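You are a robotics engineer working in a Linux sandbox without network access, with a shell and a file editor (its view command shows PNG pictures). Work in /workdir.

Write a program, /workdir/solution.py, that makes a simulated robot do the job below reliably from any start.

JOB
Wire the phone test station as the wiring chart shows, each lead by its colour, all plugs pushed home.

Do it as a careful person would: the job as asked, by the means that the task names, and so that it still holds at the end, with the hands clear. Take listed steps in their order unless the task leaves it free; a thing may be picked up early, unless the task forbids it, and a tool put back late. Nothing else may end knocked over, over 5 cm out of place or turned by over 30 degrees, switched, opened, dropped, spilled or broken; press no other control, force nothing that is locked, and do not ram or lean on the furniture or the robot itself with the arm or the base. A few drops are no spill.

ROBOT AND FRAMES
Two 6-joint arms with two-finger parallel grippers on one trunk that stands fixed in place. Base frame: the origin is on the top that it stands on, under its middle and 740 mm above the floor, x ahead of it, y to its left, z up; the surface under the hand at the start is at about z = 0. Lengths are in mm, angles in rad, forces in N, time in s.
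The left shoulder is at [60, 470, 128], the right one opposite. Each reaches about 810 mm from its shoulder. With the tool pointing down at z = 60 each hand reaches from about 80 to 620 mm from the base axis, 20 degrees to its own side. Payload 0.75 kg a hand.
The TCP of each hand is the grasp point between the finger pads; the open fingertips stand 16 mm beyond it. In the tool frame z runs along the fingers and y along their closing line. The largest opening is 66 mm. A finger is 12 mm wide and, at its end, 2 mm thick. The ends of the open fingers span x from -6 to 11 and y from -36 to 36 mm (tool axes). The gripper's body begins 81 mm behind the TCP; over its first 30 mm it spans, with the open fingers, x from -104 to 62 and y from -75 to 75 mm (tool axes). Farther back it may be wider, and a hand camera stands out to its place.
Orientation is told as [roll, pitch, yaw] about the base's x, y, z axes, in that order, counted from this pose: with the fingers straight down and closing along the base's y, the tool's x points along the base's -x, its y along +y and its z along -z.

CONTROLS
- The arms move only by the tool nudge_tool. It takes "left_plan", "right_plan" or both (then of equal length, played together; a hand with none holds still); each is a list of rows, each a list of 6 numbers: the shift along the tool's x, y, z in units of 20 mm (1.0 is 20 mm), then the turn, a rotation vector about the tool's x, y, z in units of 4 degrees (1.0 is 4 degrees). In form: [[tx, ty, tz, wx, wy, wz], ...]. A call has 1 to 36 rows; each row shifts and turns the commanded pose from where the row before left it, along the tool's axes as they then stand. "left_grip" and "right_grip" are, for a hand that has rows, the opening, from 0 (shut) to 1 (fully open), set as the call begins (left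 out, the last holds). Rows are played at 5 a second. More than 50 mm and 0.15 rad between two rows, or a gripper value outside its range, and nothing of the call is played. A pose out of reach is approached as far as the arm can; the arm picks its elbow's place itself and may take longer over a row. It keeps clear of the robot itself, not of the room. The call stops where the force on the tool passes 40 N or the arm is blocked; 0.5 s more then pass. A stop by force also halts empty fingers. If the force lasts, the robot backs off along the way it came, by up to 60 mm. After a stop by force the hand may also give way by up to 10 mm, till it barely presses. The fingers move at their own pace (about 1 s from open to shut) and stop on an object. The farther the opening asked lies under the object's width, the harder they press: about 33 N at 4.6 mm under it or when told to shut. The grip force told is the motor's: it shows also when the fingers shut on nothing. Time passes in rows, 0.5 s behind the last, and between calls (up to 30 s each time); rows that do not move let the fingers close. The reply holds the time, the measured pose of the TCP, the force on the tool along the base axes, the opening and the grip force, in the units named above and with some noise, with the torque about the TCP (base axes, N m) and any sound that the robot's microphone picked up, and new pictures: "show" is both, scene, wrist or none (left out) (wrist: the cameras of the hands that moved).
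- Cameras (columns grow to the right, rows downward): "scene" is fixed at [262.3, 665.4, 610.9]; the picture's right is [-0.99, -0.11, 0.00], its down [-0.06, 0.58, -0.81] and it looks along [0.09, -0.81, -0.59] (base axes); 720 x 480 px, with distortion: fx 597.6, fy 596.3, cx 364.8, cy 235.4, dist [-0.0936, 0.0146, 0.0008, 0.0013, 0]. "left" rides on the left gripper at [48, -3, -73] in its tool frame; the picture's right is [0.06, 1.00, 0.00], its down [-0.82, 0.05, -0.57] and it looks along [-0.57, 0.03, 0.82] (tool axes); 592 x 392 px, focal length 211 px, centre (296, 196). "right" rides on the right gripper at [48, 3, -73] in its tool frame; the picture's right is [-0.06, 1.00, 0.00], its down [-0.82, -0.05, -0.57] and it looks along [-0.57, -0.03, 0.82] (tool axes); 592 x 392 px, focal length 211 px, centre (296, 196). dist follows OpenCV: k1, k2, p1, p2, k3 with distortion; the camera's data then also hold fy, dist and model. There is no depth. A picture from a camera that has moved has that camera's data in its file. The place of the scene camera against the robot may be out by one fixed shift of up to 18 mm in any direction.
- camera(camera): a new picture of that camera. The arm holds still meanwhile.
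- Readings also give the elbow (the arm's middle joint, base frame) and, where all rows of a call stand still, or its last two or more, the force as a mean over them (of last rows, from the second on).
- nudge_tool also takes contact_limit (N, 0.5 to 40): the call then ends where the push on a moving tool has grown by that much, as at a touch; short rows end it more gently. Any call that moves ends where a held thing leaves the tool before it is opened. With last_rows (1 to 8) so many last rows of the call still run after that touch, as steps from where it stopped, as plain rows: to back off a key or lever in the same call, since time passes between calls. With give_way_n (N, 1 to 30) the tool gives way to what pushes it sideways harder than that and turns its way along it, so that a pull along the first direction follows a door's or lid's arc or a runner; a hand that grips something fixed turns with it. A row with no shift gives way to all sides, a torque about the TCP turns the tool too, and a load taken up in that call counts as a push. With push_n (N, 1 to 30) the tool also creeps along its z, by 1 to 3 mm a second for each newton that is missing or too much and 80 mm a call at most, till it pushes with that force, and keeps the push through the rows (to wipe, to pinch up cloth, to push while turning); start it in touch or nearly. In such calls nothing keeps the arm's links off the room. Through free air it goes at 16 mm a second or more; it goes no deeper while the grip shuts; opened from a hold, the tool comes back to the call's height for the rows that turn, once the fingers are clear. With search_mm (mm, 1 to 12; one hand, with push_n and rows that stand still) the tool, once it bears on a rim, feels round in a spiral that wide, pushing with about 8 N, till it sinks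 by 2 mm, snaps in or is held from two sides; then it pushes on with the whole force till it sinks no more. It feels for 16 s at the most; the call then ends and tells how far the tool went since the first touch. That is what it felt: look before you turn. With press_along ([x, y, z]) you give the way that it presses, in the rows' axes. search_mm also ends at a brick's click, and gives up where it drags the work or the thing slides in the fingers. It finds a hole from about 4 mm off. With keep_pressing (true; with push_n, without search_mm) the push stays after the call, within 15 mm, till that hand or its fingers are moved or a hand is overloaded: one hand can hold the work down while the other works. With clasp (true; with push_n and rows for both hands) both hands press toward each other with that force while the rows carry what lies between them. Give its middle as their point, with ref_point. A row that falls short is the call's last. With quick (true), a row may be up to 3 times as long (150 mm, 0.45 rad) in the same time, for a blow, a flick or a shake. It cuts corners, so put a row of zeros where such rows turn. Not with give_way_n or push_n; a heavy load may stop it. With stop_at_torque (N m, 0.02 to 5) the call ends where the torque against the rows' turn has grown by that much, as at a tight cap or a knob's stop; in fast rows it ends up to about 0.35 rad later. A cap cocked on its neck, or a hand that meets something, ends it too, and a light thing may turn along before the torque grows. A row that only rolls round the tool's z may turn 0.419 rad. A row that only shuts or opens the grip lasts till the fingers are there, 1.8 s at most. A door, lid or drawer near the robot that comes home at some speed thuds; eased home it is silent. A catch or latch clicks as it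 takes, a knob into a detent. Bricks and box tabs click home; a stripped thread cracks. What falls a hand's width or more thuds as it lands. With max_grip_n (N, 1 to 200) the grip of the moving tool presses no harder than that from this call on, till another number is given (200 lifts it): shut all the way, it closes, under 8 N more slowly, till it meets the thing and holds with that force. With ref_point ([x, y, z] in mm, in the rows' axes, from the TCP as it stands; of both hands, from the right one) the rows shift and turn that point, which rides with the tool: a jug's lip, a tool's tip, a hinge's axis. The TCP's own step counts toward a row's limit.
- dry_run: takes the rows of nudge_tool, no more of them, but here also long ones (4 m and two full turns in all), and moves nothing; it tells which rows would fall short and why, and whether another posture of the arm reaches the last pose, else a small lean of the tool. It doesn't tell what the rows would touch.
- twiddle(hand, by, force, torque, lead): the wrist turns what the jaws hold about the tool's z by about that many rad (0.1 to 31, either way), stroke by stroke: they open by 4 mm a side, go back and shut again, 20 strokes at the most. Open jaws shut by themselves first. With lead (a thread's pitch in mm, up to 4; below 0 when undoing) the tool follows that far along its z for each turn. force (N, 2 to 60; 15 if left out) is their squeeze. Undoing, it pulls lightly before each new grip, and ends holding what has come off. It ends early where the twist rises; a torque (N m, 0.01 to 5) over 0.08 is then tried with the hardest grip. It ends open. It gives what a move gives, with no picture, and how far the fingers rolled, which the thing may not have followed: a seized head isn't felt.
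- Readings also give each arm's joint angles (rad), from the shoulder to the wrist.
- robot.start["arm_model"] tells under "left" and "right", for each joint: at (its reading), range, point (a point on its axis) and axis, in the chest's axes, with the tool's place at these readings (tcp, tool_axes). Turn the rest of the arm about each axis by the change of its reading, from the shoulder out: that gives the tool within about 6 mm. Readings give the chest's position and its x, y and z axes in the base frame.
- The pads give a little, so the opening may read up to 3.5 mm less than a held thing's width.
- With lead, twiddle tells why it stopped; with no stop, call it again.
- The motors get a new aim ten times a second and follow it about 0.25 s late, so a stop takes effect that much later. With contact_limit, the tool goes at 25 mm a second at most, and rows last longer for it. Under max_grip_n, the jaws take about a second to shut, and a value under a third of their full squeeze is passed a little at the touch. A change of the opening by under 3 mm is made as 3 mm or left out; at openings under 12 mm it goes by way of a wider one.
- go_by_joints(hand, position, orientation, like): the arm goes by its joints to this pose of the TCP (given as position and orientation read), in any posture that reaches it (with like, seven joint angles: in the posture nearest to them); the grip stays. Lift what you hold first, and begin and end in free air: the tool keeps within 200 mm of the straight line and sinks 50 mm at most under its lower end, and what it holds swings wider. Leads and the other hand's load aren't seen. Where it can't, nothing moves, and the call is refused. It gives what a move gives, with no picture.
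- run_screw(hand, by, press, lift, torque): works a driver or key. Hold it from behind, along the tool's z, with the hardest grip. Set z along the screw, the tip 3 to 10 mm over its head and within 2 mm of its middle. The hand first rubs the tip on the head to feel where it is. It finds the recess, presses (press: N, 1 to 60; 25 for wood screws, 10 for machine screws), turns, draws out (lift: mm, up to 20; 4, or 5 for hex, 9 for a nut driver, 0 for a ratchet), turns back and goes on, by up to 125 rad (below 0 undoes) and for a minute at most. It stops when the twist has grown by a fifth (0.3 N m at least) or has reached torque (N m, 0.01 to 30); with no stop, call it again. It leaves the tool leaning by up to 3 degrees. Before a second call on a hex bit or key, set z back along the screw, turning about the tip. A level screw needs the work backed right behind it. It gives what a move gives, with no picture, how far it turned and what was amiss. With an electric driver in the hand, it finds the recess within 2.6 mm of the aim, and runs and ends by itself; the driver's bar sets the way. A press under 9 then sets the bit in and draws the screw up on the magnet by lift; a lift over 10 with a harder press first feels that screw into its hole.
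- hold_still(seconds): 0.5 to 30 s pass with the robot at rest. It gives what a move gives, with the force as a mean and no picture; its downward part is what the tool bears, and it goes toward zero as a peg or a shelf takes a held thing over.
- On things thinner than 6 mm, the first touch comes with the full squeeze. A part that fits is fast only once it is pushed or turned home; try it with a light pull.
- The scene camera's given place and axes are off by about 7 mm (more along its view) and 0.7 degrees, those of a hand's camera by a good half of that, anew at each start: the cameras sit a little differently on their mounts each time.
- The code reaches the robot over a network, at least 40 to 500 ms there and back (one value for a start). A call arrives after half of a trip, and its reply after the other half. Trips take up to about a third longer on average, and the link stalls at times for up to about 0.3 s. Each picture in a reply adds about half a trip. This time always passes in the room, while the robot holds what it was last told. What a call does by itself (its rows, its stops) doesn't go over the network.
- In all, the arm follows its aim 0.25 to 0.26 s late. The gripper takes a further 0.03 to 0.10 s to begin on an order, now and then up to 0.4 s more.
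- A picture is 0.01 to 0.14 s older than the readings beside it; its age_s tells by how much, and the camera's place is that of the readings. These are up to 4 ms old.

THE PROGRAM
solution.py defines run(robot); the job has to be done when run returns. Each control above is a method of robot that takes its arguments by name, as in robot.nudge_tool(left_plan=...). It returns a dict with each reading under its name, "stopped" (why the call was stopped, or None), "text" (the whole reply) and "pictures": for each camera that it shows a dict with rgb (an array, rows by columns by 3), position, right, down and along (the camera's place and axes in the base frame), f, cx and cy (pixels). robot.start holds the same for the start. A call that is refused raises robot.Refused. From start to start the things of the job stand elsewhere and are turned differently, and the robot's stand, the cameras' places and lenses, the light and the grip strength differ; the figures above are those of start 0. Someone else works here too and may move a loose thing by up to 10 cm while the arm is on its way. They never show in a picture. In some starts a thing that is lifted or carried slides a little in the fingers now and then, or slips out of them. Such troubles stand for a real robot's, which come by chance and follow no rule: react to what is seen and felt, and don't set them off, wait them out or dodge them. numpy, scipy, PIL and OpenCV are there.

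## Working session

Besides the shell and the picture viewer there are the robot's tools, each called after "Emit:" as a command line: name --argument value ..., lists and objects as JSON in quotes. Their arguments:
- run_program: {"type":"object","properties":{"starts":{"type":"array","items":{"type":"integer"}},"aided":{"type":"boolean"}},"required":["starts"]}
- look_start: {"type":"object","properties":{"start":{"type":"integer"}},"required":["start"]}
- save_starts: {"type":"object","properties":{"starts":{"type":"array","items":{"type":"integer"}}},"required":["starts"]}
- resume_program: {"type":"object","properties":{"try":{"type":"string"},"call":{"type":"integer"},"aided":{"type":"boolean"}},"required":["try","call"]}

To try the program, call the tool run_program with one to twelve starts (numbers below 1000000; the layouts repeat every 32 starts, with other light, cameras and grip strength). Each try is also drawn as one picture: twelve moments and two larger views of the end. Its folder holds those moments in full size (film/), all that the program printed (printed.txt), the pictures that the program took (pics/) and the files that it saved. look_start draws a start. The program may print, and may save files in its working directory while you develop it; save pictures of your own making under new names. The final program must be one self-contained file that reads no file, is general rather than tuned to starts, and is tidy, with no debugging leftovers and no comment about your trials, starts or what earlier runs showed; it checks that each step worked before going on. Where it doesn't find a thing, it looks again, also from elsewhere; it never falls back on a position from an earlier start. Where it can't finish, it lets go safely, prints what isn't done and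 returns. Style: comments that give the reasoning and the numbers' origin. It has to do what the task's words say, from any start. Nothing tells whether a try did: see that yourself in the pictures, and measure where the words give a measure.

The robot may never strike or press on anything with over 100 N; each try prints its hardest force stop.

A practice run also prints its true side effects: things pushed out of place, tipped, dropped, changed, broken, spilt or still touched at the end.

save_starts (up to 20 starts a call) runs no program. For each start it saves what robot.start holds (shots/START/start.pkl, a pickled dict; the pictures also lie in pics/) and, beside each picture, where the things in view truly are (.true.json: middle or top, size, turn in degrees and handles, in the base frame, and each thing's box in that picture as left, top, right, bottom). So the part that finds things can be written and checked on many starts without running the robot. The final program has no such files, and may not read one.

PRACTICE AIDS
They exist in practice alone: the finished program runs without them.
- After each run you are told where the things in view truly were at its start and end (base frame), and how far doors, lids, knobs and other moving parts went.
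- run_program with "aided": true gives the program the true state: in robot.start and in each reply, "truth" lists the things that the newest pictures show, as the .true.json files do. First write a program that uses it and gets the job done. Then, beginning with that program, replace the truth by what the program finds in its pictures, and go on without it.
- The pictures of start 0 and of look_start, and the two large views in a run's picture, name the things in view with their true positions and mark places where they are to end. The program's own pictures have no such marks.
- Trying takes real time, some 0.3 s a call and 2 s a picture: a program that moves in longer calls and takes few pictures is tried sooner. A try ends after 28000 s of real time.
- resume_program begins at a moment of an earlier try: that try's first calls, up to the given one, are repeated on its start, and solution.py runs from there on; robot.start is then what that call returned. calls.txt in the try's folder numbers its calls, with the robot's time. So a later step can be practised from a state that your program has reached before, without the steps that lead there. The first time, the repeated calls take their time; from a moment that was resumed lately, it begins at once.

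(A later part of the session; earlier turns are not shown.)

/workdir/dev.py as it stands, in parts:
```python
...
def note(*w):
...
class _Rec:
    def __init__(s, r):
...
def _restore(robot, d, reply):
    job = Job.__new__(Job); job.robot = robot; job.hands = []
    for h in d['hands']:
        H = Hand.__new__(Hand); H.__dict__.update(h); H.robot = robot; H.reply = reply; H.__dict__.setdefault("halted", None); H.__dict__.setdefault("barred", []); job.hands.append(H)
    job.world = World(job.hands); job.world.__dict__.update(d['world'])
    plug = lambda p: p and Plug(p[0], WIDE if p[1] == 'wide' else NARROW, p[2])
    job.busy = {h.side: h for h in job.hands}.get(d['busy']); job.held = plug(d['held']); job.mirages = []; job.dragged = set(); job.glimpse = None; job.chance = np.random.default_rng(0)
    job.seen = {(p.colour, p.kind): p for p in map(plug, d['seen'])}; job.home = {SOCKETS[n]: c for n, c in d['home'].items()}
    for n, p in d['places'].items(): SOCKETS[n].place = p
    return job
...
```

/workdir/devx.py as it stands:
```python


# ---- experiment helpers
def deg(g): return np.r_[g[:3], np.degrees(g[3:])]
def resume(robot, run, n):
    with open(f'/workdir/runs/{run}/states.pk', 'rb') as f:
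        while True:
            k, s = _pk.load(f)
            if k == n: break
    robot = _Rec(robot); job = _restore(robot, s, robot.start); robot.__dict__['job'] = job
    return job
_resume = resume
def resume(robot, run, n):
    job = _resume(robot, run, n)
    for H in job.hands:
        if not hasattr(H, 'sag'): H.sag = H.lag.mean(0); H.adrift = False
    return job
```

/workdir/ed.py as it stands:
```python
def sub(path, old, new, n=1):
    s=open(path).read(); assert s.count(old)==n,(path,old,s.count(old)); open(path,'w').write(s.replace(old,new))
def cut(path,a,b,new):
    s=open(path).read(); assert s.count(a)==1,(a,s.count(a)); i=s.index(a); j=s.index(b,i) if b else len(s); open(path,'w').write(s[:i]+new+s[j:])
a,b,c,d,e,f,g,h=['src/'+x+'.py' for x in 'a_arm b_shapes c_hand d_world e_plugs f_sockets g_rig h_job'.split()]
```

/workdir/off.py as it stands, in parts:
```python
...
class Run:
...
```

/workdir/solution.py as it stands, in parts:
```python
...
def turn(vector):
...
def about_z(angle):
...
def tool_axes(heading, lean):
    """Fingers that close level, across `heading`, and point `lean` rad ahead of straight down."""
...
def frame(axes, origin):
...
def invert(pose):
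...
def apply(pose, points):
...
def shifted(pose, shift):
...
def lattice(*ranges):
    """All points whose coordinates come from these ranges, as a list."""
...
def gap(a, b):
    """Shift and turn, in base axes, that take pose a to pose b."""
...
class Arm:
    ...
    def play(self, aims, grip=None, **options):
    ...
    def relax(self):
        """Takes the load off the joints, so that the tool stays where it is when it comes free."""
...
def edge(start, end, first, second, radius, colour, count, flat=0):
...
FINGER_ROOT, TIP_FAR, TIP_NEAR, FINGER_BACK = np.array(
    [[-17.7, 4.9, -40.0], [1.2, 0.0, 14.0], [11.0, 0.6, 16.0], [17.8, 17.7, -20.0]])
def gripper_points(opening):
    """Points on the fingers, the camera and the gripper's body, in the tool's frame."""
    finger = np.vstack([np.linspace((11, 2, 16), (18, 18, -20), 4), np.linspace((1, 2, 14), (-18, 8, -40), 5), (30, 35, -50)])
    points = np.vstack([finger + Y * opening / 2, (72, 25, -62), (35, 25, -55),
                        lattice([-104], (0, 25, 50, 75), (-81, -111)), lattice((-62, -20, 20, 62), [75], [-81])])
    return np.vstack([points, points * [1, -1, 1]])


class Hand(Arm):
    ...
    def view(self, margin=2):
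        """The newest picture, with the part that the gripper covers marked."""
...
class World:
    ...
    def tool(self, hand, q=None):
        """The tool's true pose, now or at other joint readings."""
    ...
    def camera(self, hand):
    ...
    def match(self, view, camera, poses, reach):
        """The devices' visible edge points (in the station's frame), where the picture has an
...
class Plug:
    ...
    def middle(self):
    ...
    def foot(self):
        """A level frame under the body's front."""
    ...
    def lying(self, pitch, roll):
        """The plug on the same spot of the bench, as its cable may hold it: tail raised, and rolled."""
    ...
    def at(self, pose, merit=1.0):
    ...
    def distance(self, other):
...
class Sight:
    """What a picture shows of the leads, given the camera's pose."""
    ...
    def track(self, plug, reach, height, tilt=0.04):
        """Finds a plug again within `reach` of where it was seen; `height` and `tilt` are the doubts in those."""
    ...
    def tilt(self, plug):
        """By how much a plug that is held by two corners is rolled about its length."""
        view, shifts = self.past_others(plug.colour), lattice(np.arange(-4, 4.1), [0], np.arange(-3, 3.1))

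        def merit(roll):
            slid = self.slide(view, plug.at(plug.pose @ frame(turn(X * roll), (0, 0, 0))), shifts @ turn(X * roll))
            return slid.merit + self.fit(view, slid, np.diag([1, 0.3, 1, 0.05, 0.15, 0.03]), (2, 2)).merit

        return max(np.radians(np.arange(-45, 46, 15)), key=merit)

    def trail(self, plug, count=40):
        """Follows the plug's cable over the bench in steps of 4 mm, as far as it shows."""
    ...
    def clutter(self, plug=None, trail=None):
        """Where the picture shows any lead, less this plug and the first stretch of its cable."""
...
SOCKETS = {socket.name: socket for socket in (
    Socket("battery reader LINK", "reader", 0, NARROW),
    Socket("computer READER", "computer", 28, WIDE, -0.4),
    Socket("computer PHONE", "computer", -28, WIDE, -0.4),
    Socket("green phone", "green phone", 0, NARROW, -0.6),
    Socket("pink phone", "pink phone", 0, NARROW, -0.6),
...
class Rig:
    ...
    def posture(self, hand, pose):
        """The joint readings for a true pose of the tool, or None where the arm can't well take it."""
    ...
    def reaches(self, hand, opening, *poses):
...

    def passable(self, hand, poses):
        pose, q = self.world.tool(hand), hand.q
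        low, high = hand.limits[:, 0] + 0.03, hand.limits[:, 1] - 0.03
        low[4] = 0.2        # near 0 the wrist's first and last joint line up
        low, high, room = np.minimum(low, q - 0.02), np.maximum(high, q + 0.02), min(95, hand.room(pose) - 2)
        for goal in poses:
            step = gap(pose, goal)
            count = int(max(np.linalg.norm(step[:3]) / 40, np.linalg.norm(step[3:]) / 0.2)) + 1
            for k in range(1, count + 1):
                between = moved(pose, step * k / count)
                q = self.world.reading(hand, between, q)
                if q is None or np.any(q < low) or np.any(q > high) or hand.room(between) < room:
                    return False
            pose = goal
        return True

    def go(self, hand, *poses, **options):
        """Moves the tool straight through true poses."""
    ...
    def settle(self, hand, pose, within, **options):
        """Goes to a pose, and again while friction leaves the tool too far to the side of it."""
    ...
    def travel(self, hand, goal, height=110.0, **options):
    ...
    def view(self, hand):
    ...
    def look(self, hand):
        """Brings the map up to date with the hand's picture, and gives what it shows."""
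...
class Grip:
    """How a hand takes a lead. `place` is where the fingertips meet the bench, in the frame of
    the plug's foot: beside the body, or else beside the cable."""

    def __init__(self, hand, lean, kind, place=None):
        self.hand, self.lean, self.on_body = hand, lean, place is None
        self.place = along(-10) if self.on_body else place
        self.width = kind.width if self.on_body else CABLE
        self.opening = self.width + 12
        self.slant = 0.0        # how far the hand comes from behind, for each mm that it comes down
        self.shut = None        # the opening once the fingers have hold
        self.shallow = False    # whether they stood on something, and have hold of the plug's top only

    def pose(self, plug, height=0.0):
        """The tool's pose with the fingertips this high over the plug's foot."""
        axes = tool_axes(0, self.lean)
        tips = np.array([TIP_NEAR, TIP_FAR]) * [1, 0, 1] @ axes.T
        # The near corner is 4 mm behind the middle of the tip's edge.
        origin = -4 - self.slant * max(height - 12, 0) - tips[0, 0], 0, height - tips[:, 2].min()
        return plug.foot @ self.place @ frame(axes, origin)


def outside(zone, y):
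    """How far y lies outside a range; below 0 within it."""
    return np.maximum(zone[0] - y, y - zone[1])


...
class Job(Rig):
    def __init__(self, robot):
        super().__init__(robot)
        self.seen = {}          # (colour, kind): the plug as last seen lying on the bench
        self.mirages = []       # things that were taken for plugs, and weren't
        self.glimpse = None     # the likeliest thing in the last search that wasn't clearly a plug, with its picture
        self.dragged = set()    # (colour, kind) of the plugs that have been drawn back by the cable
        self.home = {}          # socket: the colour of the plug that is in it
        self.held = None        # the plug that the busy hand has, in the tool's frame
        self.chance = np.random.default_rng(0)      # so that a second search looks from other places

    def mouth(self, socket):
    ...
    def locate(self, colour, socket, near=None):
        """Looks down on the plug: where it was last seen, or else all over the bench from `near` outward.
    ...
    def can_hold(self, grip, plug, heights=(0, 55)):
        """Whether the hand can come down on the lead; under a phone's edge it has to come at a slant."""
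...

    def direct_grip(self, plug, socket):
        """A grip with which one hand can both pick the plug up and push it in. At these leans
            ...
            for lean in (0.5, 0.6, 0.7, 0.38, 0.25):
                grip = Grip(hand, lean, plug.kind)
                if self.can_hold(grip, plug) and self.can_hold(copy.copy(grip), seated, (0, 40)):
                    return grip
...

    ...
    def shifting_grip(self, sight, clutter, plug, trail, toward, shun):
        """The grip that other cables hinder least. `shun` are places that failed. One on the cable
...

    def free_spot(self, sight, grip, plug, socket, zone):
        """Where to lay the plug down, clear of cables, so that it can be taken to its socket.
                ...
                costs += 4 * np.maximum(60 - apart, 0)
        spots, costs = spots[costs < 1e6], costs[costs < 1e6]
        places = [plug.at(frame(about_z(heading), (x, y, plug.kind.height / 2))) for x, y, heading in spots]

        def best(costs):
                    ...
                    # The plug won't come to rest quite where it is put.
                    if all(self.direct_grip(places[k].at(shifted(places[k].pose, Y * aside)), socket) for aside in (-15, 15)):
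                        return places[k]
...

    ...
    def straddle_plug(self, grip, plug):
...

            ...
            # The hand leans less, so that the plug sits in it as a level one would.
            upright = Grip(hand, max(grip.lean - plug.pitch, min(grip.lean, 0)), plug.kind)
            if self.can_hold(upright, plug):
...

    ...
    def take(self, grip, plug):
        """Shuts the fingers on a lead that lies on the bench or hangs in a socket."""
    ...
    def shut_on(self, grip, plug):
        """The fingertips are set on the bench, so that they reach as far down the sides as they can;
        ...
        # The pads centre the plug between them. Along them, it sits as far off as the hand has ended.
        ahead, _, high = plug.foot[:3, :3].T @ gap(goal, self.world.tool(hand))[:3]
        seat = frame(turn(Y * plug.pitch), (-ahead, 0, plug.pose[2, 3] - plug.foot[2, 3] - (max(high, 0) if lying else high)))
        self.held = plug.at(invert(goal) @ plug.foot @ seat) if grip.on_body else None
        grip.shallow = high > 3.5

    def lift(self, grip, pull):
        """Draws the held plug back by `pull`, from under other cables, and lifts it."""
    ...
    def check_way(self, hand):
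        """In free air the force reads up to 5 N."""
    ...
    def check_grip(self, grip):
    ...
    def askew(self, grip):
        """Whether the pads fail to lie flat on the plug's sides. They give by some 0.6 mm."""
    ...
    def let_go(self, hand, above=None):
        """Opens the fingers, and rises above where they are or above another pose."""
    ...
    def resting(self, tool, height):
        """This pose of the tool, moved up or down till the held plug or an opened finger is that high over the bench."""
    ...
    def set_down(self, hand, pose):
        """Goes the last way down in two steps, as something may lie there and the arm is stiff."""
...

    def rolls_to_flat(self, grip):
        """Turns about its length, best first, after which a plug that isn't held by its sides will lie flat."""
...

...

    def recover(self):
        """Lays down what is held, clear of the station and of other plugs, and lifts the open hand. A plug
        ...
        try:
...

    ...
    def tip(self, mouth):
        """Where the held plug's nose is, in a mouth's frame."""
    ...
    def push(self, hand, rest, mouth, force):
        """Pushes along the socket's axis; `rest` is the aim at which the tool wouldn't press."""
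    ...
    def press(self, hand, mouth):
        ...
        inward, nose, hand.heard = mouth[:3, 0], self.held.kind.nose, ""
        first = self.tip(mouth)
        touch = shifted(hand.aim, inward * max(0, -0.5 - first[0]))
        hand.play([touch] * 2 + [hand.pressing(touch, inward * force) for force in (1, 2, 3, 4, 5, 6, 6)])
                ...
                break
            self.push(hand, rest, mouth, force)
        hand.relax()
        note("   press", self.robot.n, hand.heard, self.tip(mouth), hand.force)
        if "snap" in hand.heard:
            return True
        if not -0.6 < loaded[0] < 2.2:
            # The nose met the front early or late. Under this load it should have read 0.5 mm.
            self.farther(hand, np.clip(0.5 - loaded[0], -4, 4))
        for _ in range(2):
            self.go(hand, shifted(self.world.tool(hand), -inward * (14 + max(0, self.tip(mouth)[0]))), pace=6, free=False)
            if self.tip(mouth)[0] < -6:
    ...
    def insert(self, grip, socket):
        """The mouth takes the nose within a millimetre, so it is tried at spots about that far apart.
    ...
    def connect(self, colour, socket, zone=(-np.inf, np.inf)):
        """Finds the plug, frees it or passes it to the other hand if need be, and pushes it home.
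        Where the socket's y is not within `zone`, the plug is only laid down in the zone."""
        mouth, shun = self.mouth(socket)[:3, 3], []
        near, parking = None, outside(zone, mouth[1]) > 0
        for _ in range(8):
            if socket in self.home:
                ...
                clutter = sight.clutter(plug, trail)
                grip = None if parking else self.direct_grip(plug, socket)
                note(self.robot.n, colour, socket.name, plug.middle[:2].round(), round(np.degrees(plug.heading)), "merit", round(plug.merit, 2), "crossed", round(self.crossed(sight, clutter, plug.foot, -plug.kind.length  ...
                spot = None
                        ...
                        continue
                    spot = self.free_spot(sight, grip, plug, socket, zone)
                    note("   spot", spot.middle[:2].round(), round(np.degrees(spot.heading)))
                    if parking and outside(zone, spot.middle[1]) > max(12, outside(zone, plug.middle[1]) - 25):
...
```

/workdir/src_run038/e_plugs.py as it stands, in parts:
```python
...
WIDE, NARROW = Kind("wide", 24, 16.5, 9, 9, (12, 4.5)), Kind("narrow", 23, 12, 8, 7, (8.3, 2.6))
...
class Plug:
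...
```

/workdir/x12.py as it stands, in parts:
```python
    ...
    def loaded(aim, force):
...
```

View /workdir/view/a.png

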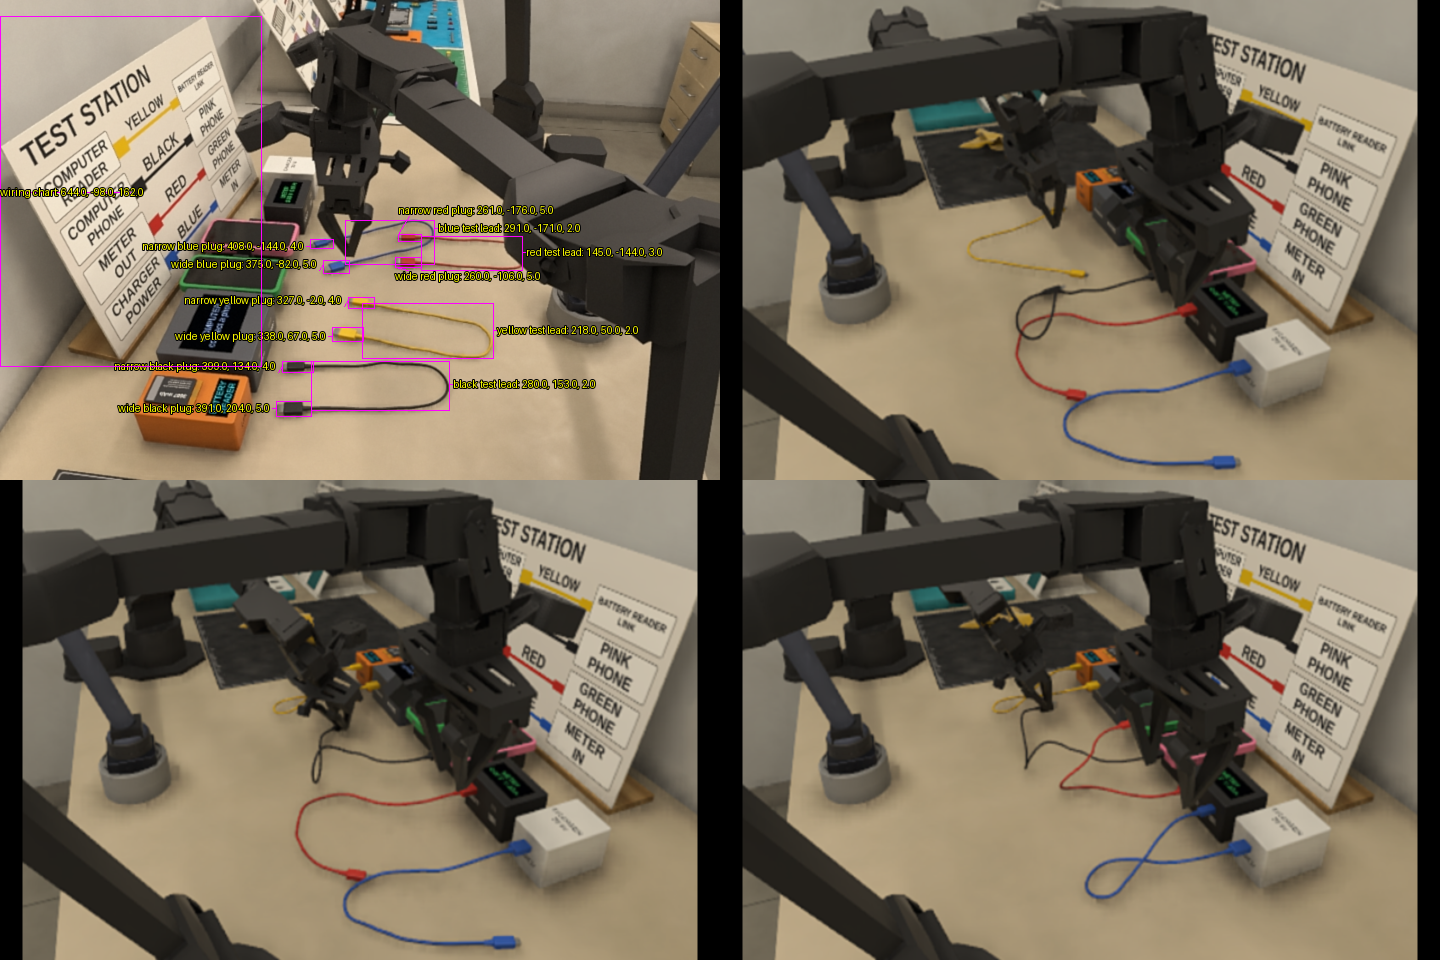

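```bash
cd /workdir && python3 - <<'E'
from ed import *
cut(h,'        self.shut = None        # the opening','def outside(zone','''        self.roll = 0.0         # about the plug's length, where that doesn't lie flat
        self.shut = None        # the opening once the fingers have hold
        self.shallow = False    # whether they stood on something, and have hold of the plug's top only

    def axis(self, plug):
        """The plug's foot, raised to its middle and rolled as the hand is."""
        return plug.foot @ frame(turn(X * self.roll), Z * (plug.middle[2] - plug.foot[2, 3]))

    def pose(self, plug, height=0.0):
        """The tool's pose with the lower fingertip this high over the plug's foot."""
        axes, axis = tool_axes(0, self.lean), self.axis(plug)
        tips = np.array([TIP_NEAR, TIP_FAR]) * [1, 0, 1] @ axes.T
        up = (height + plug.foot[2, 3] - axis[2, 3] + (self.opening / 2 + 2) * abs(np.sin(self.roll))) / np.cos(self.roll)
        # The near corner is 4 mm behind the middle of the tip's edge.
        origin = -4 - self.slant * max(height - 12, 0) - tips[0, 0], 0, up - tips[:, 2].min()
        return axis @ self.place @ frame(axes, origin)


''')
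cut(h,'        ahead, _, high = plug.foot[:3, :3].T','        grip.shallow','''        axis = grip.axis(plug)
        ahead, _, high = axis[:3, :3].T @ gap(goal, self.world.tool(hand))[:3]
        seat = frame(turn(Y * plug.pitch), (-ahead, 0, plug.pose[2, 3] - axis[2, 3] - (max(high, 0) if lying else high)))
        self.held = plug.at(invert(goal) @ axis @ seat) if grip.on_body else None
''')
sub(c,'''lattice([-104], (0, 25, 50, 75), (-81, -111)), lattice((-62, -20, 20, 62), [75], [-81])])''','''lattice([-104], (0, 25, 50, 75), (-81, -111)), (-62, 75, -81), (62, 35, -81), lattice((-20, 30), [75], [-81])])''')
E
cat > xc.py <<'E'
BEDS = {}
def bed(robot):
    for run, n, colour, name in [("038_start140", 321, "black", "computer PHONE"), ("038_start140", 272, "black", "computer PHONE"),
                                 ("038_start152", 402, "red", "green phone"), ("031_start86", 302, "yellow", "battery reader LINK"),
                                 ("030_start48", 430, "blue", "meter IN"), ("029_start36", 285, "black", "computer PHONE"),
                                 ("037_start108", 143, "black", "pink phone")]:
        t = [float(l.split()[1]) for l in open(f'/workdir/runs/{run}/calls.txt') if l.split()[0] == str(n)][0]
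        if abs(t - robot.start['t']) < 0.11 or abs(t - robot.start['t'] + 0.0) < 0.6:
            self = resume(robot, run, n); self.held = None
            print("bed", run, n)
            return self, colour, SOCKETS[name]
    raise RuntimeError(robot.start['t'])

def true(self, colour, kind, tag=''):
    hand = self.busy
    self.view(hand)
    for t in hand.reply.get('truth') or []:
        if t['name'] == f'{kind.name} {colour} plug':
            note('      TRUE', tag, self.robot.n, t['centre'], t.get('yaw'), t.get('tilt'), t.get('foot_top_z'))

def regrip(self, grip, lying, roll, lean=None):
    """lying: plug as it lies; rolled grip"""
    hand = grip.hand
    self.held = None
    grip.opening = grip.width + 12
    hand.play([hand.aim] * 3, grip=grip.opening)
    grip.roll, grip.slant = roll, 0
    if lean is not None: grip.lean = lean
    self.go(hand, shifted(self.world.tool(hand), 14 * Z), grip.pose(lying, 10), pace=10, show="wrist")
    self.check_way(hand)
    found = self.look(hand).track(lying, 6, 1.0, 0.15)
    note('   rolled hover', self.robot.n, round(found.merit, 2), gap(lying.pose, found.pose) * [1, 1, 1, 57, 57, 57], self.world.fit)
    true(self, lying.colour, lying.kind)
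    if found.merit > 0.4: lying = lying.at(shifted(lying.pose, found.middle - lying.middle))
    self.settle(hand, grip.pose(lying, 5), 2.0, pace=8)
    self.go(hand, grip.pose(lying, 1), pace=5, free=False)
    grip.opening = grip.width + 4
    hand.play([hand.aim] * 3, grip=grip.opening)
    self.shut_on(grip, lying)
    true(self, lying.colour, lying.kind, 'shut')
    return lying

def run(robot):
    self, colour, socket = bed(robot)
    kind = socket.kind
    try:
      for trial in range(4):
        sight, plug = self.locate(colour, socket)
        true(self, colour, kind, 'located')
        grip = self.direct_grip(plug, socket) or self.shifting_grip(sight, sight.clutter(plug, sight.trail(plug)), plug, sight.trail(plug), 0, [])
        note('grip', grip.hand.side, grip.lean, plug.middle, plug.heading)
        self.take(grip, plug); hand = grip.hand
        if not self.askew(grip):
            note('FLAT'); break
        here = self.held.at(self.world.tool(hand) @ self.held.pose)
        if hand.opening > kind.height + 1.5:
            roll = 0
            for _ in range(3):
                s = Sight(self.view(hand), self.world.camera(hand), {})
                d = s.tilt(self.held.at(self.world.tool(hand) @ self.held.pose))
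                note('   tilt', self.robot.n, round(np.degrees(d)))
                roll = float(np.clip(roll + d, -0.7, 0.7))
                g = copy.copy(grip); g.roll = roll; g.opening = g.width + 4
                note('   feasible', self.reaches(hand, g.opening, g.pose(here.lying(0, roll))))
                regrip(self, grip, here.lying(0, roll), roll)
                if not self.askew(grip): break
                here = self.held.at(self.world.tool(hand) @ self.held.pose)
            if not self.askew(grip):
                note('ROLLED GRIP OK'); grip.roll = 0; grip.opening = grip.width + 12
                self.lift(grip, 6); self.insert(grip, socket); note('INSERTED'); true(self, colour, kind); break
            self.recover()
        else:
            side = here.lying(0, np.pi / 2)
            def ok(p, r):
                g = Grip(hand, 0.05, kind); g.roll = r; g.opening = g.width + 4
                return self.reaches(hand, g.opening, g.pose(p))
            note('   feasible', [ok(side, r) for r in (-0.85, 0.85)])
            if not all(ok(side, r) for r in (-0.85, 0.85)):
                spots = [side.at(frame(about_z(yaw - side.heading) @ side.pose[:3, :3], side.pose[:3, 3] + (dx, dy, 0)))
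                         for dx, dy, yaw in sorted(lattice(np.arange(-120, 1, 20), np.arange(-100, 101, 20), side.heading + np.array([0, -0.4, 0.4, -0.8, 0.8])), key=lambda w: np.hypot(w[0], w[1]) + 100 * abs(w[2] - side.heading))]
                side = next(p for p in spots if all(ok(p, r) for r in (-0.85, 0.85)) and self.reaches(hand, 20, grip.pose(p)))
                note('   move to', side.middle, side.heading)
                self.lift(grip, 6)
                level = self.resting(grip.pose(side), 2)
                self.travel(hand, shifted(level, 14 * Z), 60); self.set_down(hand, level)
            way = (1, -1)[trial % 2]
            regrip(self, grip, side, 0.85 * way, 0.05)
            grip.roll = -0.85 * way
            flat = side.lying(0, 0)
            mid = Grip(hand, 0.05, kind).pose(flat, 16)
            self.go(hand, shifted(self.world.tool(hand), 10 * Z), mid, grip.pose(flat, 8), pace=10, show='wrist')
            true(self, colour, kind, 'rolled over')
            self.go(hand, grip.pose(flat, 1), pace=5, free=False, show='wrist')
            true(self, colour, kind, 'down')
            self.held = None
            hand.play([hand.aim] * 3, grip=grip.width + 12, show='wrist')
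            true(self, colour, kind, 'opened')
            self.go(hand, grip.pose(flat, 25), Grip(hand, 0.05, kind).pose(flat, 55), pace=12)
            self.seen[colour, kind] = flat
    except Setback as s:
        note('SETBACK', s)
    print(''.join(l for l in open('notes.txt') if not any(w in l for w in ('saw', 'look', 'down [', 'nose', 'wiggle', 'push', 'socket'))))
E
cat src/*.py dev.py devx.py xc.py > solution.py; python3 -c "import solution"
```

```text
(no output)
```

Emit:
resume_program --try "038_start140" --call 272 --aided true

```text
start 140: the program ran to its end; ended at 655 s after 59 calls; force stops 0; side effects: none; picture: runs/039_start140/film.png
truly, at the start (base frame, mm): yellow test lead middle [269.0, 45.0, 3.0]; wide yellow plug middle [385.0, 6.0, 5.0], turned -126.0 degrees; narrow yellow plug middle [342.0, -50.0, 4.0], turned -125.0 degrees; black test lead middle [278.0, 125.0, 3.0]; wide black plug middle [368.0, 205.0, 5.0], turned -65.0 degrees; narrow black plug middle [398.0, 142.0, 4.0], turned -65.0 degrees; red test lead middle [165.0, -195.0, 2.0]; wide red plug middle [281.0, -231.0, 5.0], turned -124.0 degrees; narrow red plug middle [240.0, -289.0, 4.0], turned -124.0 degrees; blue test lead middle [217.0, -77.0, 2.0]; wide blue plug middle [335.0, -103.0, 5.0], turned -119.0 degrees; narrow blue plug middle [300.0, -164.0, 4.0], turned -119.0 degrees; wiring chart middle [667.0, -74.0, 162.0], turned -91.0 degrees
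truly, at the end (base frame, mm): yellow test lead middle [325.0, 142.0, 21.0]; wide yellow plug middle [430.0, 98.0, 40.0], turned -90.0 degrees; narrow yellow plug middle [429.0, 185.0, 40.0], turned -90.0 degrees; black test lead middle [332.0, -47.0, 27.0]; wide black plug middle [430.0, 42.0, 40.0], turned -90.0 degrees; narrow black plug middle [429.0, -150.0, 40.0], turned 90.0 degrees; red test lead middle [273.0, -198.0, 11.0]; wide red plug middle [430.0, -241.0, 40.0], turned -90.0 degrees; narrow red plug middle [243.0, -295.0, 4.0], turned -125.0 degrees; blue test lead middle [291.0, -363.0, 13.0]; wide blue plug middle [430.0, -365.0, 41.0], turned -90.0 degrees; narrow blue plug middle [356.0, -447.0, 4.0], turned -111.0 degrees; yellow cloth middle [381.0, 523.0, 25.0], its own corners [[423.0, 411.0, 3.0], [407.0, 519.0, 11.0], [269.0, 598.0, 3.0], [467.0, 587.0, 3.0]], 27% lying open; wiring chart middle [667.0, -74.0, 162.0], turned -91.0 degrees
bed 038_start140 272
      TRUE located 4 [287.0, -84.0, 8.0] -81.0 90 [0.0, 17.0]
grip right 0.7 [286.3 -84.5   4.7] 0.1536593442652129
   hover 5 0.7 [  0.3   0.3   3.1 -33.9  -3.3   0.3] (131, 159)
   hover 8 0.67 [ 0.5  0.6 -0.1  0.4 -1.   0.3] (32, 54)
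   shut 13 17.6 [1.1 0.5 0.3] [-0.5 -0.2  2.9]
   tilt 14 -45
   feasible False
   rolled hover 16 0.58 [-0.3 -0.5 -1.3  4.1  1.3 -1.4] (125, 152)
      TRUE  16 [287.0, -83.0, 9.0] -81.0 90 [0.0, 17.0]
   shut 25 15.6 [ 1.2 -0.4  0.2] [0.  1.8 0. ]
      TRUE shut 26 [287.0, -83.0, 9.0] -81.0 91 [0.0, 18.0]
ROLLED GRIP OK
   free 27 274 0.0
   held 28 0.86 [ 0.9  0.1  0.5 -0.2 -0.5  0.2]
   peck (0, 0)
      load 32 [ 3.9 -0.6  0.6] [-4.7 -0.8  0.9] None
   press 40  [ 7.8 -0.4  0.7] [ 1.8  2.5 -2.2]
   held 42 1.0 [-1.4 -0.1 -1.3 -0.1  9.2  0.3]
   peck (0, 0)
      load 50 [-0.3 -0.4  0.6] [-9.6 -4.1 -0.2] None
   press 56 snap [ 6.5 -0.5  0.7] [-1.8 -2.  -0.6]
INSERTED
      TRUE  59 [430.0, 42.0, 40.0] -90.0 90 [36.0, 45.0]
```

Emit:
resume_program --try "038_start140" --call 321 --aided true

```text
start 140: the program ran to its end; ended at 668 s after 13 calls; force stops 0; side effects: st black lead wide is still touched; picture: runs/040_start140/film.png
truly, at the start (base frame, mm): yellow test lead middle [269.0, 45.0, 3.0]; wide yellow plug middle [385.0, 6.0, 5.0], turned -126.0 degrees; narrow yellow plug middle [342.0, -50.0, 4.0], turned -125.0 degrees; black test lead middle [278.0, 125.0, 3.0]; wide black plug middle [368.0, 205.0, 5.0], turned -65.0 degrees; narrow black plug middle [398.0, 142.0, 4.0], turned -65.0 degrees; red test lead middle [165.0, -195.0, 2.0]; wide red plug middle [281.0, -231.0, 5.0], turned -124.0 degrees; narrow red plug middle [240.0, -289.0, 4.0], turned -124.0 degrees; blue test lead middle [217.0, -77.0, 2.0]; wide blue plug middle [335.0, -103.0, 5.0], turned -119.0 degrees; narrow blue plug middle [300.0, -164.0, 4.0], turned -119.0 degrees; wiring chart middle [667.0, -74.0, 162.0], turned -91.0 degrees
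truly, at the end (base frame, mm): yellow test lead middle [325.0, 142.0, 21.0]; wide yellow plug middle [430.0, 98.0, 40.0], turned -90.0 degrees; narrow yellow plug middle [429.0, 185.0, 40.0], turned -90.0 degrees; black test lead middle [289.0, -59.0, 24.0]; wide black plug middle [295.0, 94.0, 10.0], turned -47.0 degrees; narrow black plug middle [429.0, -150.0, 40.0], turned 90.0 degrees; red test lead middle [273.0, -198.0, 11.0]; wide red plug middle [430.0, -241.0, 40.0], turned -90.0 degrees; narrow red plug middle [243.0, -295.0, 4.0], turned -125.0 degrees; blue test lead middle [291.0, -363.0, 13.0]; wide blue plug middle [430.0, -365.0, 41.0], turned -90.0 degrees; narrow blue plug middle [356.0, -447.0, 4.0], turned -111.0 degrees; wiring chart middle [667.0, -74.0, 162.0], turned -91.0 degrees; yellow cloth middle [381.0, 523.0, 25.0], its own corners [[423.0, 411.0, 3.0], [407.0, 519.0, 11.0], [269.0, 598.0, 3.0], [467.0, 587.0, 3.0]], 27% lying open
bed 038_start140 321
      TRUE located 1 [358.0, 24.0, 10.0] -139.0 99 [-1.0, 22.0]
grip left 0.5 [357.3  22.3   8.1] 0.6811865892030905
   hover 2 0.9 [ 1.4  2.5 -0.1  0.5 -0.1  2. ] (148, 171)
   hover 5 0.71 [-0.6  1.4 -0.2 -0.5 -0.8  1.4] (23, 34)
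   shut 8 7.8 [-1.3  0.4  0.4] [-1.2  0.4  4.9]
   feasible [False, False]
   move to [294.7  95.3   8.2] -0.05592707196261951
   free 9 113 0.0
SETBACK the arm can't get there
```

```bash
cd /workdir; sed -n 40,60p off.py; cat > rm.py <<'E'
from off import *
R=Run(38,140); job=R.job(321)
job=job[0] if isinstance(job,tuple) else job
print(job.world.state[:3], job.hands[0].limits.round(2).tolist())
for hand in job.hands[:1]:
  for lean,roll in ((0.05,0.85),(0.3,0.75),(0.5,0.65)):
    for hd in (-0.8,0,0.8):
        print(hand.side,'lean',lean,'roll',roll,'heading',hd)
        for x in (360,300,240,180,120):
            row=''
            for y in range(400,-201,-40):
                p=Plug('black',WIDE,frame(about_z(hd),(x,y,4))).lying(0,np.pi/2)
                ok=[]
                for r in (-roll,roll):
                    g=Grip(hand,lean,WIDE); g.roll=r; g.opening=20
                    ok.append(job.reaches(hand,20,g.pose(p)))
                row+='.-+#'[ok[0]+2*ok[1]]
            print('   ',x,row)
E
python3 rm.py
```

```text
    def job(s,n):
        R=Fake(None); R.n=n; o=s.L[n][2]; return _restore(R,s.S[n],dec(o) if o.get('pictures') else o)
    def sight(s,n):
        J=s.job(n); H=[h for h in J.hands if h.side in s.L[n][2]['pictures']][0]
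        return J,H,Sight(H.view(),J.world.camera(H),J.world.devices())
def outl(im,S,plug,z,c=(255,0,255)):
    for u in plug.outline(S.view,S.into@plug.pose)[1]: dot(im,u,z,c)
def grey(a,z): return cv2.resize(np.uint8(np.clip(a,0,1)*255)[...,None].repeat(3,2),None,fx=z,fy=z,interpolation=cv2.INTER_NEAREST)
[441.85 -91.35  -0.  ] [[-3.05, 3.05], [-1.82, 1.22], [0.03, 3.11], [-3.05, 3.05], [-1.83, 2.2], [-3.05, 3.05]]
left lean 0.05 roll 0.85 heading -0.8
    360 #####+++++......
    300 #####+++++......
    240 -#######-------.
    180 --###----------.
    120 ..++#-----------
left lean 0.05 roll 0.85 heading 0
    360 #------.........
    300 ########--------
    240 #++++###---....-
    180 +++++++##-......
    120 .+++++.---......
left lean 0.05 roll 0.85 heading 0.8
    360 +++-........---.
    300 ++++.........---
    240 ++++++++........
    180 +++++++++.......
    120 ++++++++++......
left lean 0.3 roll 0.75 heading -0.8
    360 ######++++++....
    300 --####++++++..-.
    240 --######--------
    180 ..++###---------
    120 ..+++.------.---
left lean 0.3 roll 0.75 heading 0
    360 ########+.....--
    300 #+++###++.....--
    240 ++++++#+++....--
    180 .++++++.......-.
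    120 ..+++...........
left lean 0.3 roll 0.75 heading 0.8
    360 +++.......----..
    300 ++++.......---..
    240 ++++++++........
    180 +++++++++.......
    120 ++++++++........
left lean 0.5 roll 0.65 heading -0.8
    360 --#####++++++--.
    300 ---##########---
    240 ---######-------
    180 ...+++##----.---
    120 ...+++.--......-
left lean 0.5 roll 0.65 heading 0
    360 #####+++++..---.
    300 ++++++++++.-----
    240 ++++++++++------
    180 .++++.....-.....
    120 ..+++...........
left lean 0.5 roll 0.65 heading 0.8
    360 +++.....-----...
    300 ++++++++..---...
    240 ++++++++........
    180 +++++++++.......
    120 .++++++.........
```

```bash
cd /workdir && python3 - <<'E'
from ed import *
sub(g,'''    def passable(self, hand, poses):
        pose, q = self.world.tool(hand), hand.q
''','''    def passable(self, hand, poses, start=None):
        """Whether the tool can go straight through these poses, from where it is or from the joint readings `start`."""
        q = hand.q if start is None else start
        pose = self.world.tool(hand, q)
''')
cut('xc.py','            def ok(p, r):','            note(\'   feasible\', [ok','''            def ok(p, r):
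                g = Grip(hand, 0.05, kind); q = self.posture(hand, g.pose(p, 16)); g.roll = r; g.opening = g.width + 4
                if q is None or not self.reaches(hand, g.opening, g.pose(p)): return False
                g.roll = r * 1.1
                return self.passable(hand, [g.pose(p, 14)], q)
''')
sub('xc.py','np.array([0, -0.4, 0.4, -0.8, 0.8])','np.array([0, -0.4, 0.4, -0.8, 0.8, -1.2, 1.2])')
sub('xc.py','self.go(hand, shifted(self.world.tool(hand), 14 * Z), grip.pose(lying, 10), pace=10, show="wrist")','self.go(hand, shifted(self.world.tool(hand), 14 * Z), Grip(hand, grip.lean, lying.kind).pose(lying, 18), grip.pose(lying, 10), pace=10, show="wrist")')
E
sed -n 28,41p src/d_world.py; cat src/*.py dev.py devx.py xc.py > solution.py; python3 -c "import solution"
```

```text
    def tool(self, hand, q=None):
        """The tool's true pose, now or at other joint readings."""
        errors = self.state[self.first[hand.side]:][:12]
        return moved(hand.forward((hand.q if q is None else q) + errors[:6])[0], errors[6:])

    def camera(self, hand):
        return self.tool(hand) @ hand.mount

    def reading(self, hand, pose, q):
        """The joint readings near q at which the tool truly has this pose, or None."""
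        errors = self.state[self.first[hand.side]:][:12]
        q = hand.inverse(moved(pose, -errors[6:]), q + errors[:6])
        return None if q is None else q - errors[:6]
```

Emit:
resume_program --try "038_start140" --call 321 --aided true

```text
start 140: the program ran to its end; ended at 739 s after 48 calls; force stops 0; side effects: none; picture: runs/041_start140/film.png
truly, at the start (base frame, mm): yellow test lead middle [269.0, 45.0, 3.0]; wide yellow plug middle [385.0, 6.0, 5.0], turned -126.0 degrees; narrow yellow plug middle [342.0, -50.0, 4.0], turned -125.0 degrees; black test lead middle [278.0, 125.0, 3.0]; wide black plug middle [368.0, 205.0, 5.0], turned -65.0 degrees; narrow black plug middle [398.0, 142.0, 4.0], turned -65.0 degrees; red test lead middle [165.0, -195.0, 2.0]; wide red plug middle [281.0, -231.0, 5.0], turned -124.0 degrees; narrow red plug middle [240.0, -289.0, 4.0], turned -124.0 degrees; blue test lead middle [217.0, -77.0, 2.0]; wide blue plug middle [335.0, -103.0, 5.0], turned -119.0 degrees; narrow blue plug middle [300.0, -164.0, 4.0], turned -119.0 degrees; wiring chart middle [667.0, -74.0, 162.0], turned -91.0 degrees
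truly, at the end (base frame, mm): yellow test lead middle [326.0, 146.0, 19.0]; wide yellow plug middle [430.0, 98.0, 40.0], turned -90.0 degrees; narrow yellow plug middle [429.0, 185.0, 40.0], turned -90.0 degrees; black test lead middle [291.0, -52.0, 24.0]; wide black plug middle [303.0, 88.0, 10.0], turned -77.0 degrees; narrow black plug middle [429.0, -150.0, 40.0], turned 89.0 degrees; red test lead middle [273.0, -198.0, 11.0]; wide red plug middle [430.0, -241.0, 40.0], turned -90.0 degrees; narrow red plug middle [243.0, -295.0, 4.0], turned -125.0 degrees; blue test lead middle [291.0, -363.0, 13.0]; wide blue plug middle [430.0, -365.0, 41.0], turned -90.0 degrees; narrow blue plug middle [356.0, -447.0, 4.0], turned -111.0 degrees; wiring chart middle [667.0, -74.0, 162.0], turned -91.0 degrees; yellow cloth middle [381.0, 523.0, 25.0], its own corners [[423.0, 411.0, 3.0], [407.0, 519.0, 11.0], [269.0, 598.0, 3.0], [467.0, 587.0, 3.0]], 27% lying open
bed 038_start140 321
      TRUE located 1 [358.0, 24.0, 10.0] -139.0 99 [-1.0, 22.0]
grip left 0.5 [357.4  22.6   8.1] 0.6817894394521713
   hover 2 0.91 [ 1.6  2.4 -0.1  0.1 -0.5  1.5] (149, 172)
   hover 5 0.69 [-1.9  1.9  0.   0.3 -0.   2.3] (20, 35)
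   shut 8 7.8 [-1.   0.2  0.3] [ 0.4 -0.7  4.2]
   feasible [False, False]
   move to [313.9 135.7   8.2] -0.05193601572959114
   free 9 113 0.0
   rolled hover 14 0.2 [ 5.2  3.2 -0.3 11.2 -4.7  3.7] (35, 47)
      TRUE  14 [317.0, 129.0, 13.0] -47.0 96 [2.0, 24.0]
   shut 23 8.0 [ 1.3  0.7 -0.2] [ 1.  -2.1  1.1]
      TRUE shut 24 [314.0, 131.0, 15.0] -49.0 68 [-1.0, 31.0]
      TRUE rolled over 25 [314.0, 155.0, 29.0] 43.0 66 [13.0, 46.0]
      TRUE down 26 [316.0, 149.0, 19.0] 43.0 66 [2.0, 36.0]
      TRUE opened 27 [318.0, 85.0, 10.0] -83.0 90 [0.0, 19.0]
      TRUE located 30 [318.0, 85.0, 10.0] -83.0 90 [0.0, 19.0]
grip left 0.5 [318.1  84.5   4.5] 0.18522246574457454
   hover 31 0.93 [ -0.2  -2.6   3.6 -70.3  -8.5  -1.4] (130, 150)
   hover 34 0.66 [ 0.5  0.5 -0.1 -0.6 -1.3  0.3] (36, 42)
   shut 37 7.8 [-0.1 -1.9  0.7] [ 0.2 -1.5  4.4]
   feasible [True, False]
   move to [299.  106.    8.2] -0.28105905561310635
   free 38 113 0.0
   rolled hover 43 0.1 [ 8.8 -0.4 -0.2 -0.2 -2.7 -1.2] (32, 33)
      TRUE  43 [301.0, 104.0, 10.0] -72.0 90 [0.0, 19.0]
   shut 48 0.0 [ 2.  -3.4  2.6] [-0.4  0.9  1.8]
SETBACK the fingers are 0.0 mm apart on a thing 16.5 mm wide
```

```bash
cd /workdir && python3 - <<'E'
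from ed import *
sub(g,'''    def passable(self, hand, poses, start=None):
        """Whether the tool can go straight through these poses, from where it is or from the joint readings `start`."""
        q = hand.q if start is None else start
        pose = self.world.tool(hand, q)
''','''    def passable(self, hand, poses):
        pose, q = self.world.tool(hand), hand.q
''')
sub(h,'''    def __init__(self, hand, lean, kind, place=None):
        self.hand, self.lean, self.on_body = hand, lean, place is None
''','''    def __init__(self, hand, lean, kind, place=None, roll=0.0):
        self.hand, self.lean, self.roll, self.on_body = hand, lean, roll, place is None
''')
sub(h,'''        self.roll = 0.0         # about the plug's length, where that doesn't lie flat
''','')
sub(h,'''    the plug's foot: beside the body, or else beside the cable."""''','''    the plug's foot: beside the body, or else beside the cable. For a plug that the twist in its
    cable keeps tilted, the hand is rolled to match."""''')
sub(h,'''        self.home = {}  ''','''        self.awkward = []       # plugs as they lay when they couldn't be gripped by their sides
        self.home = {}  ''')
sub('dev.py','job.mirages = [];','job.mirages = []; job.awkward = [];')
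sub(h,'def direct_grip(self, plug, socket):','def direct_grip(self, plug, socket, roll=0.0):')
sub(h,'''                grip = Grip(hand, lean, plug.kind)
                if self.can_hold(grip, plug) and self.can_hold(copy.copy(grip), seated, (0, 40)):''','''                grip = Grip(hand, lean, plug.kind, roll=roll)
                if self.can_hold(grip, plug) and self.can_hold(Grip(hand, lean, plug.kind), seated, (0, 40)):''')
sub(h,'def free_spot(self, sight, grip, plug, socket, zone):','def free_spot(self, sight, grip, plug, socket, zone, roll):')
sub(h,'''        spots, costs = spots[costs < 1e6], costs[costs < 1e6]
''','''        # How a plug comes to lie depends on the run of its cable, so each time it is taken farther from where it lay badly.
        bad = [other.middle[:2] for other in self.awkward if (other.colour, other.kind) == (plug.colour, plug.kind)]
        for old in bad:
            costs += 3 * np.maximum(min(45 * len(bad), 135) - np.linalg.norm(spots[:, :2] - old, axis=1), 0)
        spots, costs = spots[costs < 1e6], costs[costs < 1e6]
''')
sub(h,'Y * aside)), socket) for aside in (-15, 15)):','Y * aside)), socket, roll) for aside in (-15, 15)):')
sub(h,'upright = Grip(hand, max(grip.lean - plug.pitch, min(grip.lean, 0)), plug.kind)','upright = Grip(hand, max(grip.lean - plug.pitch, min(grip.lean, 0)), plug.kind, roll=grip.roll)')
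sub(h,'''        self.check_way(hand)
        self.shut_on(grip, plug)
''','''        self.check_way(hand)
        if grip.roll:
            # The lower finger meets the bench early, so both close in on the plug before they go right down.
            self.go(hand, grip.pose(plug, 1), pace=5, free=False)
            grip.opening = grip.width + 4
            hand.play([hand.aim] * 3, grip=grip.opening)
        self.shut_on(grip, plug)
        grip.roll, grip.opening = 0.0, grip.width + 12
''')
sub(h,'''        self.held = None
        hand.play([hand.aim] * 3, grip=min(hand.opening + 12, 66))
''','''        self.held, opening = None, min(hand.opening + 12, 66)
        # A rolled hand has to rise as it opens, or its lower finger would press on the bench.
        rise = max(0, -apply(self.world.tool(hand), gripper_points(opening))[:, 2].min())
        hand.play([shifted(hand.aim, rise * Z)] * 3, grip=opening)
''')
cut(h,'    def rolls_to_flat(self, grip):','    def recover(self):','''    def on_edge(self, hand):
        """Whether the pads lie on the held plug's top and bottom."""
        return hand.opening < self.held.kind.height + 1.5

    def tilt(self, hand):
        """How far a hand has to roll to take the held plug by its sides; beyond 0.7 rad it would meet the bench."""
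        if self.on_edge(hand):
            return 0.0
        tool = self.world.tool(hand)
        roll = Sight(self.view(hand), self.world.camera(hand), {}).tilt(self.held.at(tool @ self.held.pose))
        note("   tilt", self.robot.n, round(np.degrees(roll)), round(np.degrees(np.arcsin(tool[2, 1]))))
        return np.clip(np.arcsin(tool[2, 1]) + roll, -0.7, 0.7)

    def lay_down(self, grip, spot):
        """A plug that stands on its side is tipped by 50 degrees, so that it falls flat. Either face up is
        all the same to the sockets, but the cable may resist one of the two ways."""
        hand, level = grip.hand, self.resting(grip.pose(spot), 2)
        self.travel(hand, shifted(level, 14 * Z), 85)
        self.check_grip(grip)
        goals = [level]
        if self.on_edge(hand):
            # With less lean the rolled gripper clears the bench.
            rolled = [self.resting(frame(about_z(spot.heading) @ turn(X * roll) @ tool_axes(0, lean), level[:3, 3]), 4)
                      for roll in np.outer(self.chance.permutation([-1, 1]), (0.9, 0.7)).ravel()
                      for lean in (grip.lean, min(grip.lean, 0))]
            goals = [pose for pose in rolled if self.reaches(hand, 20, pose) and self.passable(hand, [pose])] + goals
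            note("   tip", len(goals), round(np.degrees(np.arcsin(goals[0][2, 1]))))
        self.set_down(hand, goals[0])
        self.seen[spot.colour, spot.kind] = spot
        self.let_go(hand, level if len(goals) > 1 else None)

''')
sub(e,'return max(np.radians(np.arange(-45, 46, 15)), key=merit)','return max(np.radians(np.arange(-50, 51, 20) .tolist() + [-40, -20, 20, 40]), key=merit)')
sub(e,'np.radians(np.arange(-50, 51, 20) .tolist() + [-40, -20, 20, 40])','np.radians(np.outer((-1, 1), (10, 20, 30, 40, 50)).ravel())')
sub(h,'''        near, parking = None, outside(zone, mouth[1]) > 0
        for _ in range(8):''','''        near, roll, parking = None, 0.0, outside(zone, mouth[1]) > 0
        for _ in range(10):''')
sub(h,'''                grip = None if parking else self.direct_grip(plug, socket)
''','''                plug = plug.lying(0, roll) if roll else plug
                grip = None if parking else self.direct_grip(plug, socket, roll)
''')
sub(h,'''                    spot = self.free_spot(sight, grip, plug, socket, zone)
                    note(''','''                    spot = self.free_spot(sight, grip, plug, socket, zone, roll)
                    note(''')
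sub(h,'''                self.take(grip, plug)
                self.lift(grip, pull)
                if spot is None and (grip.shallow or self.askew(grip)):
                    spot = self.free_spot(sight, grip, plug, socket, zone)
''','''                self.take(grip, plug)
                if spot is None and self.askew(grip):
                    roll = self.tilt(grip.hand)
                    if roll and sum(other.distance(plug) < 25 for other in rolled) < 2 and self.direct_grip(plug.lying(0, roll), socket, roll):
                        rolled.append(plug)
                        self.let_go(grip.hand)
                        continue
                    self.awkward.append(plug)
                self.lift(grip, pull)
                if spot is None and (grip.shallow or self.askew(grip)):
                    spot = self.free_spot(sight, grip, plug, socket, zone, roll)
                    note("   spot", spot.middle[:2].round(), round(np.degrees(spot.heading)))
''')
sub(h,'mouth, shun = self.mouth(socket)[:3, 3], []','mouth, shun, rolled = self.mouth(socket)[:3, 3], [], []')
sub(h,'grip and (grip.hand.side, grip.lean), "PARK','grip and (grip.hand.side, grip.lean, round(grip.roll, 2)), "PARK')
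# --- a blocked push with the nose in
sub(h,'''            self.push(hand, rest, mouth, force)
        hand.relax()
        note("   press", self.robot.n, hand.heard, self.tip(mouth), hand.force)
        if "snap" in hand.heard:
            return True
''','''            self.push(hand, rest, mouth, force)
            # Reaching far across, the arm is blocked at some 20 N. If the nose is in, the nearer hand takes over.
            wedged = hand.halted and self.tip(mouth)[0] > max(2.4, loaded[0] + 1.5)
            if wedged:
                break
        hand.relax()
        note("   press", self.robot.n, hand.heard, self.tip(mouth), hand.force, "WEDGED" * bool(wedged))
        if wedged or "snap" in hand.heard:
            return True
''')
sub(h,'''        first = self.tip(mouth)
''','''        first, wedged = self.tip(mouth), False
''')
E
cat > xc.py <<'E'
def bed(robot):
    for run, n, colour, name in [("038_start140", 321, "black", "computer PHONE"), ("038_start140", 272, "black", "computer PHONE"),
                                 ("038_start152", 402, "red", "green phone"), ("031_start86", 302, "yellow", "battery reader LINK"),
                                 ("030_start48", 430, "blue", "meter IN"), ("029_start36", 285, "black", "computer PHONE"),
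                                 ("037_start108", 143, "black", "pink phone"), ("038_start152", 308, "red", "green phone")]:
        t = [float(l.split()[1]) for l in open(f'/workdir/runs/{run}/calls.txt') if l.split()[0] == str(n)][0]
        if abs(t - robot.start['t']) < 0.6:
            self = resume(robot, run, n); self.held = None
            print("bed", run, n)
            return self, colour, SOCKETS[name]
    raise RuntimeError(robot.start['t'])

def run(robot):
    self, colour, socket = bed(robot)
    self.connect(colour, socket)
    print('HOME', socket in self.home)
    print(''.join(l for l in open('notes.txt') if not any(w in l for w in ('saw', 'look', 'down [', 'nose', 'wiggle', 'push', 'socket', 'pull', 'free', 'peck', 'load'))))
E
cat src/*.py dev.py devx.py xc.py > solution.py; python3 -c "import solution"
```

```text
(no output)
```

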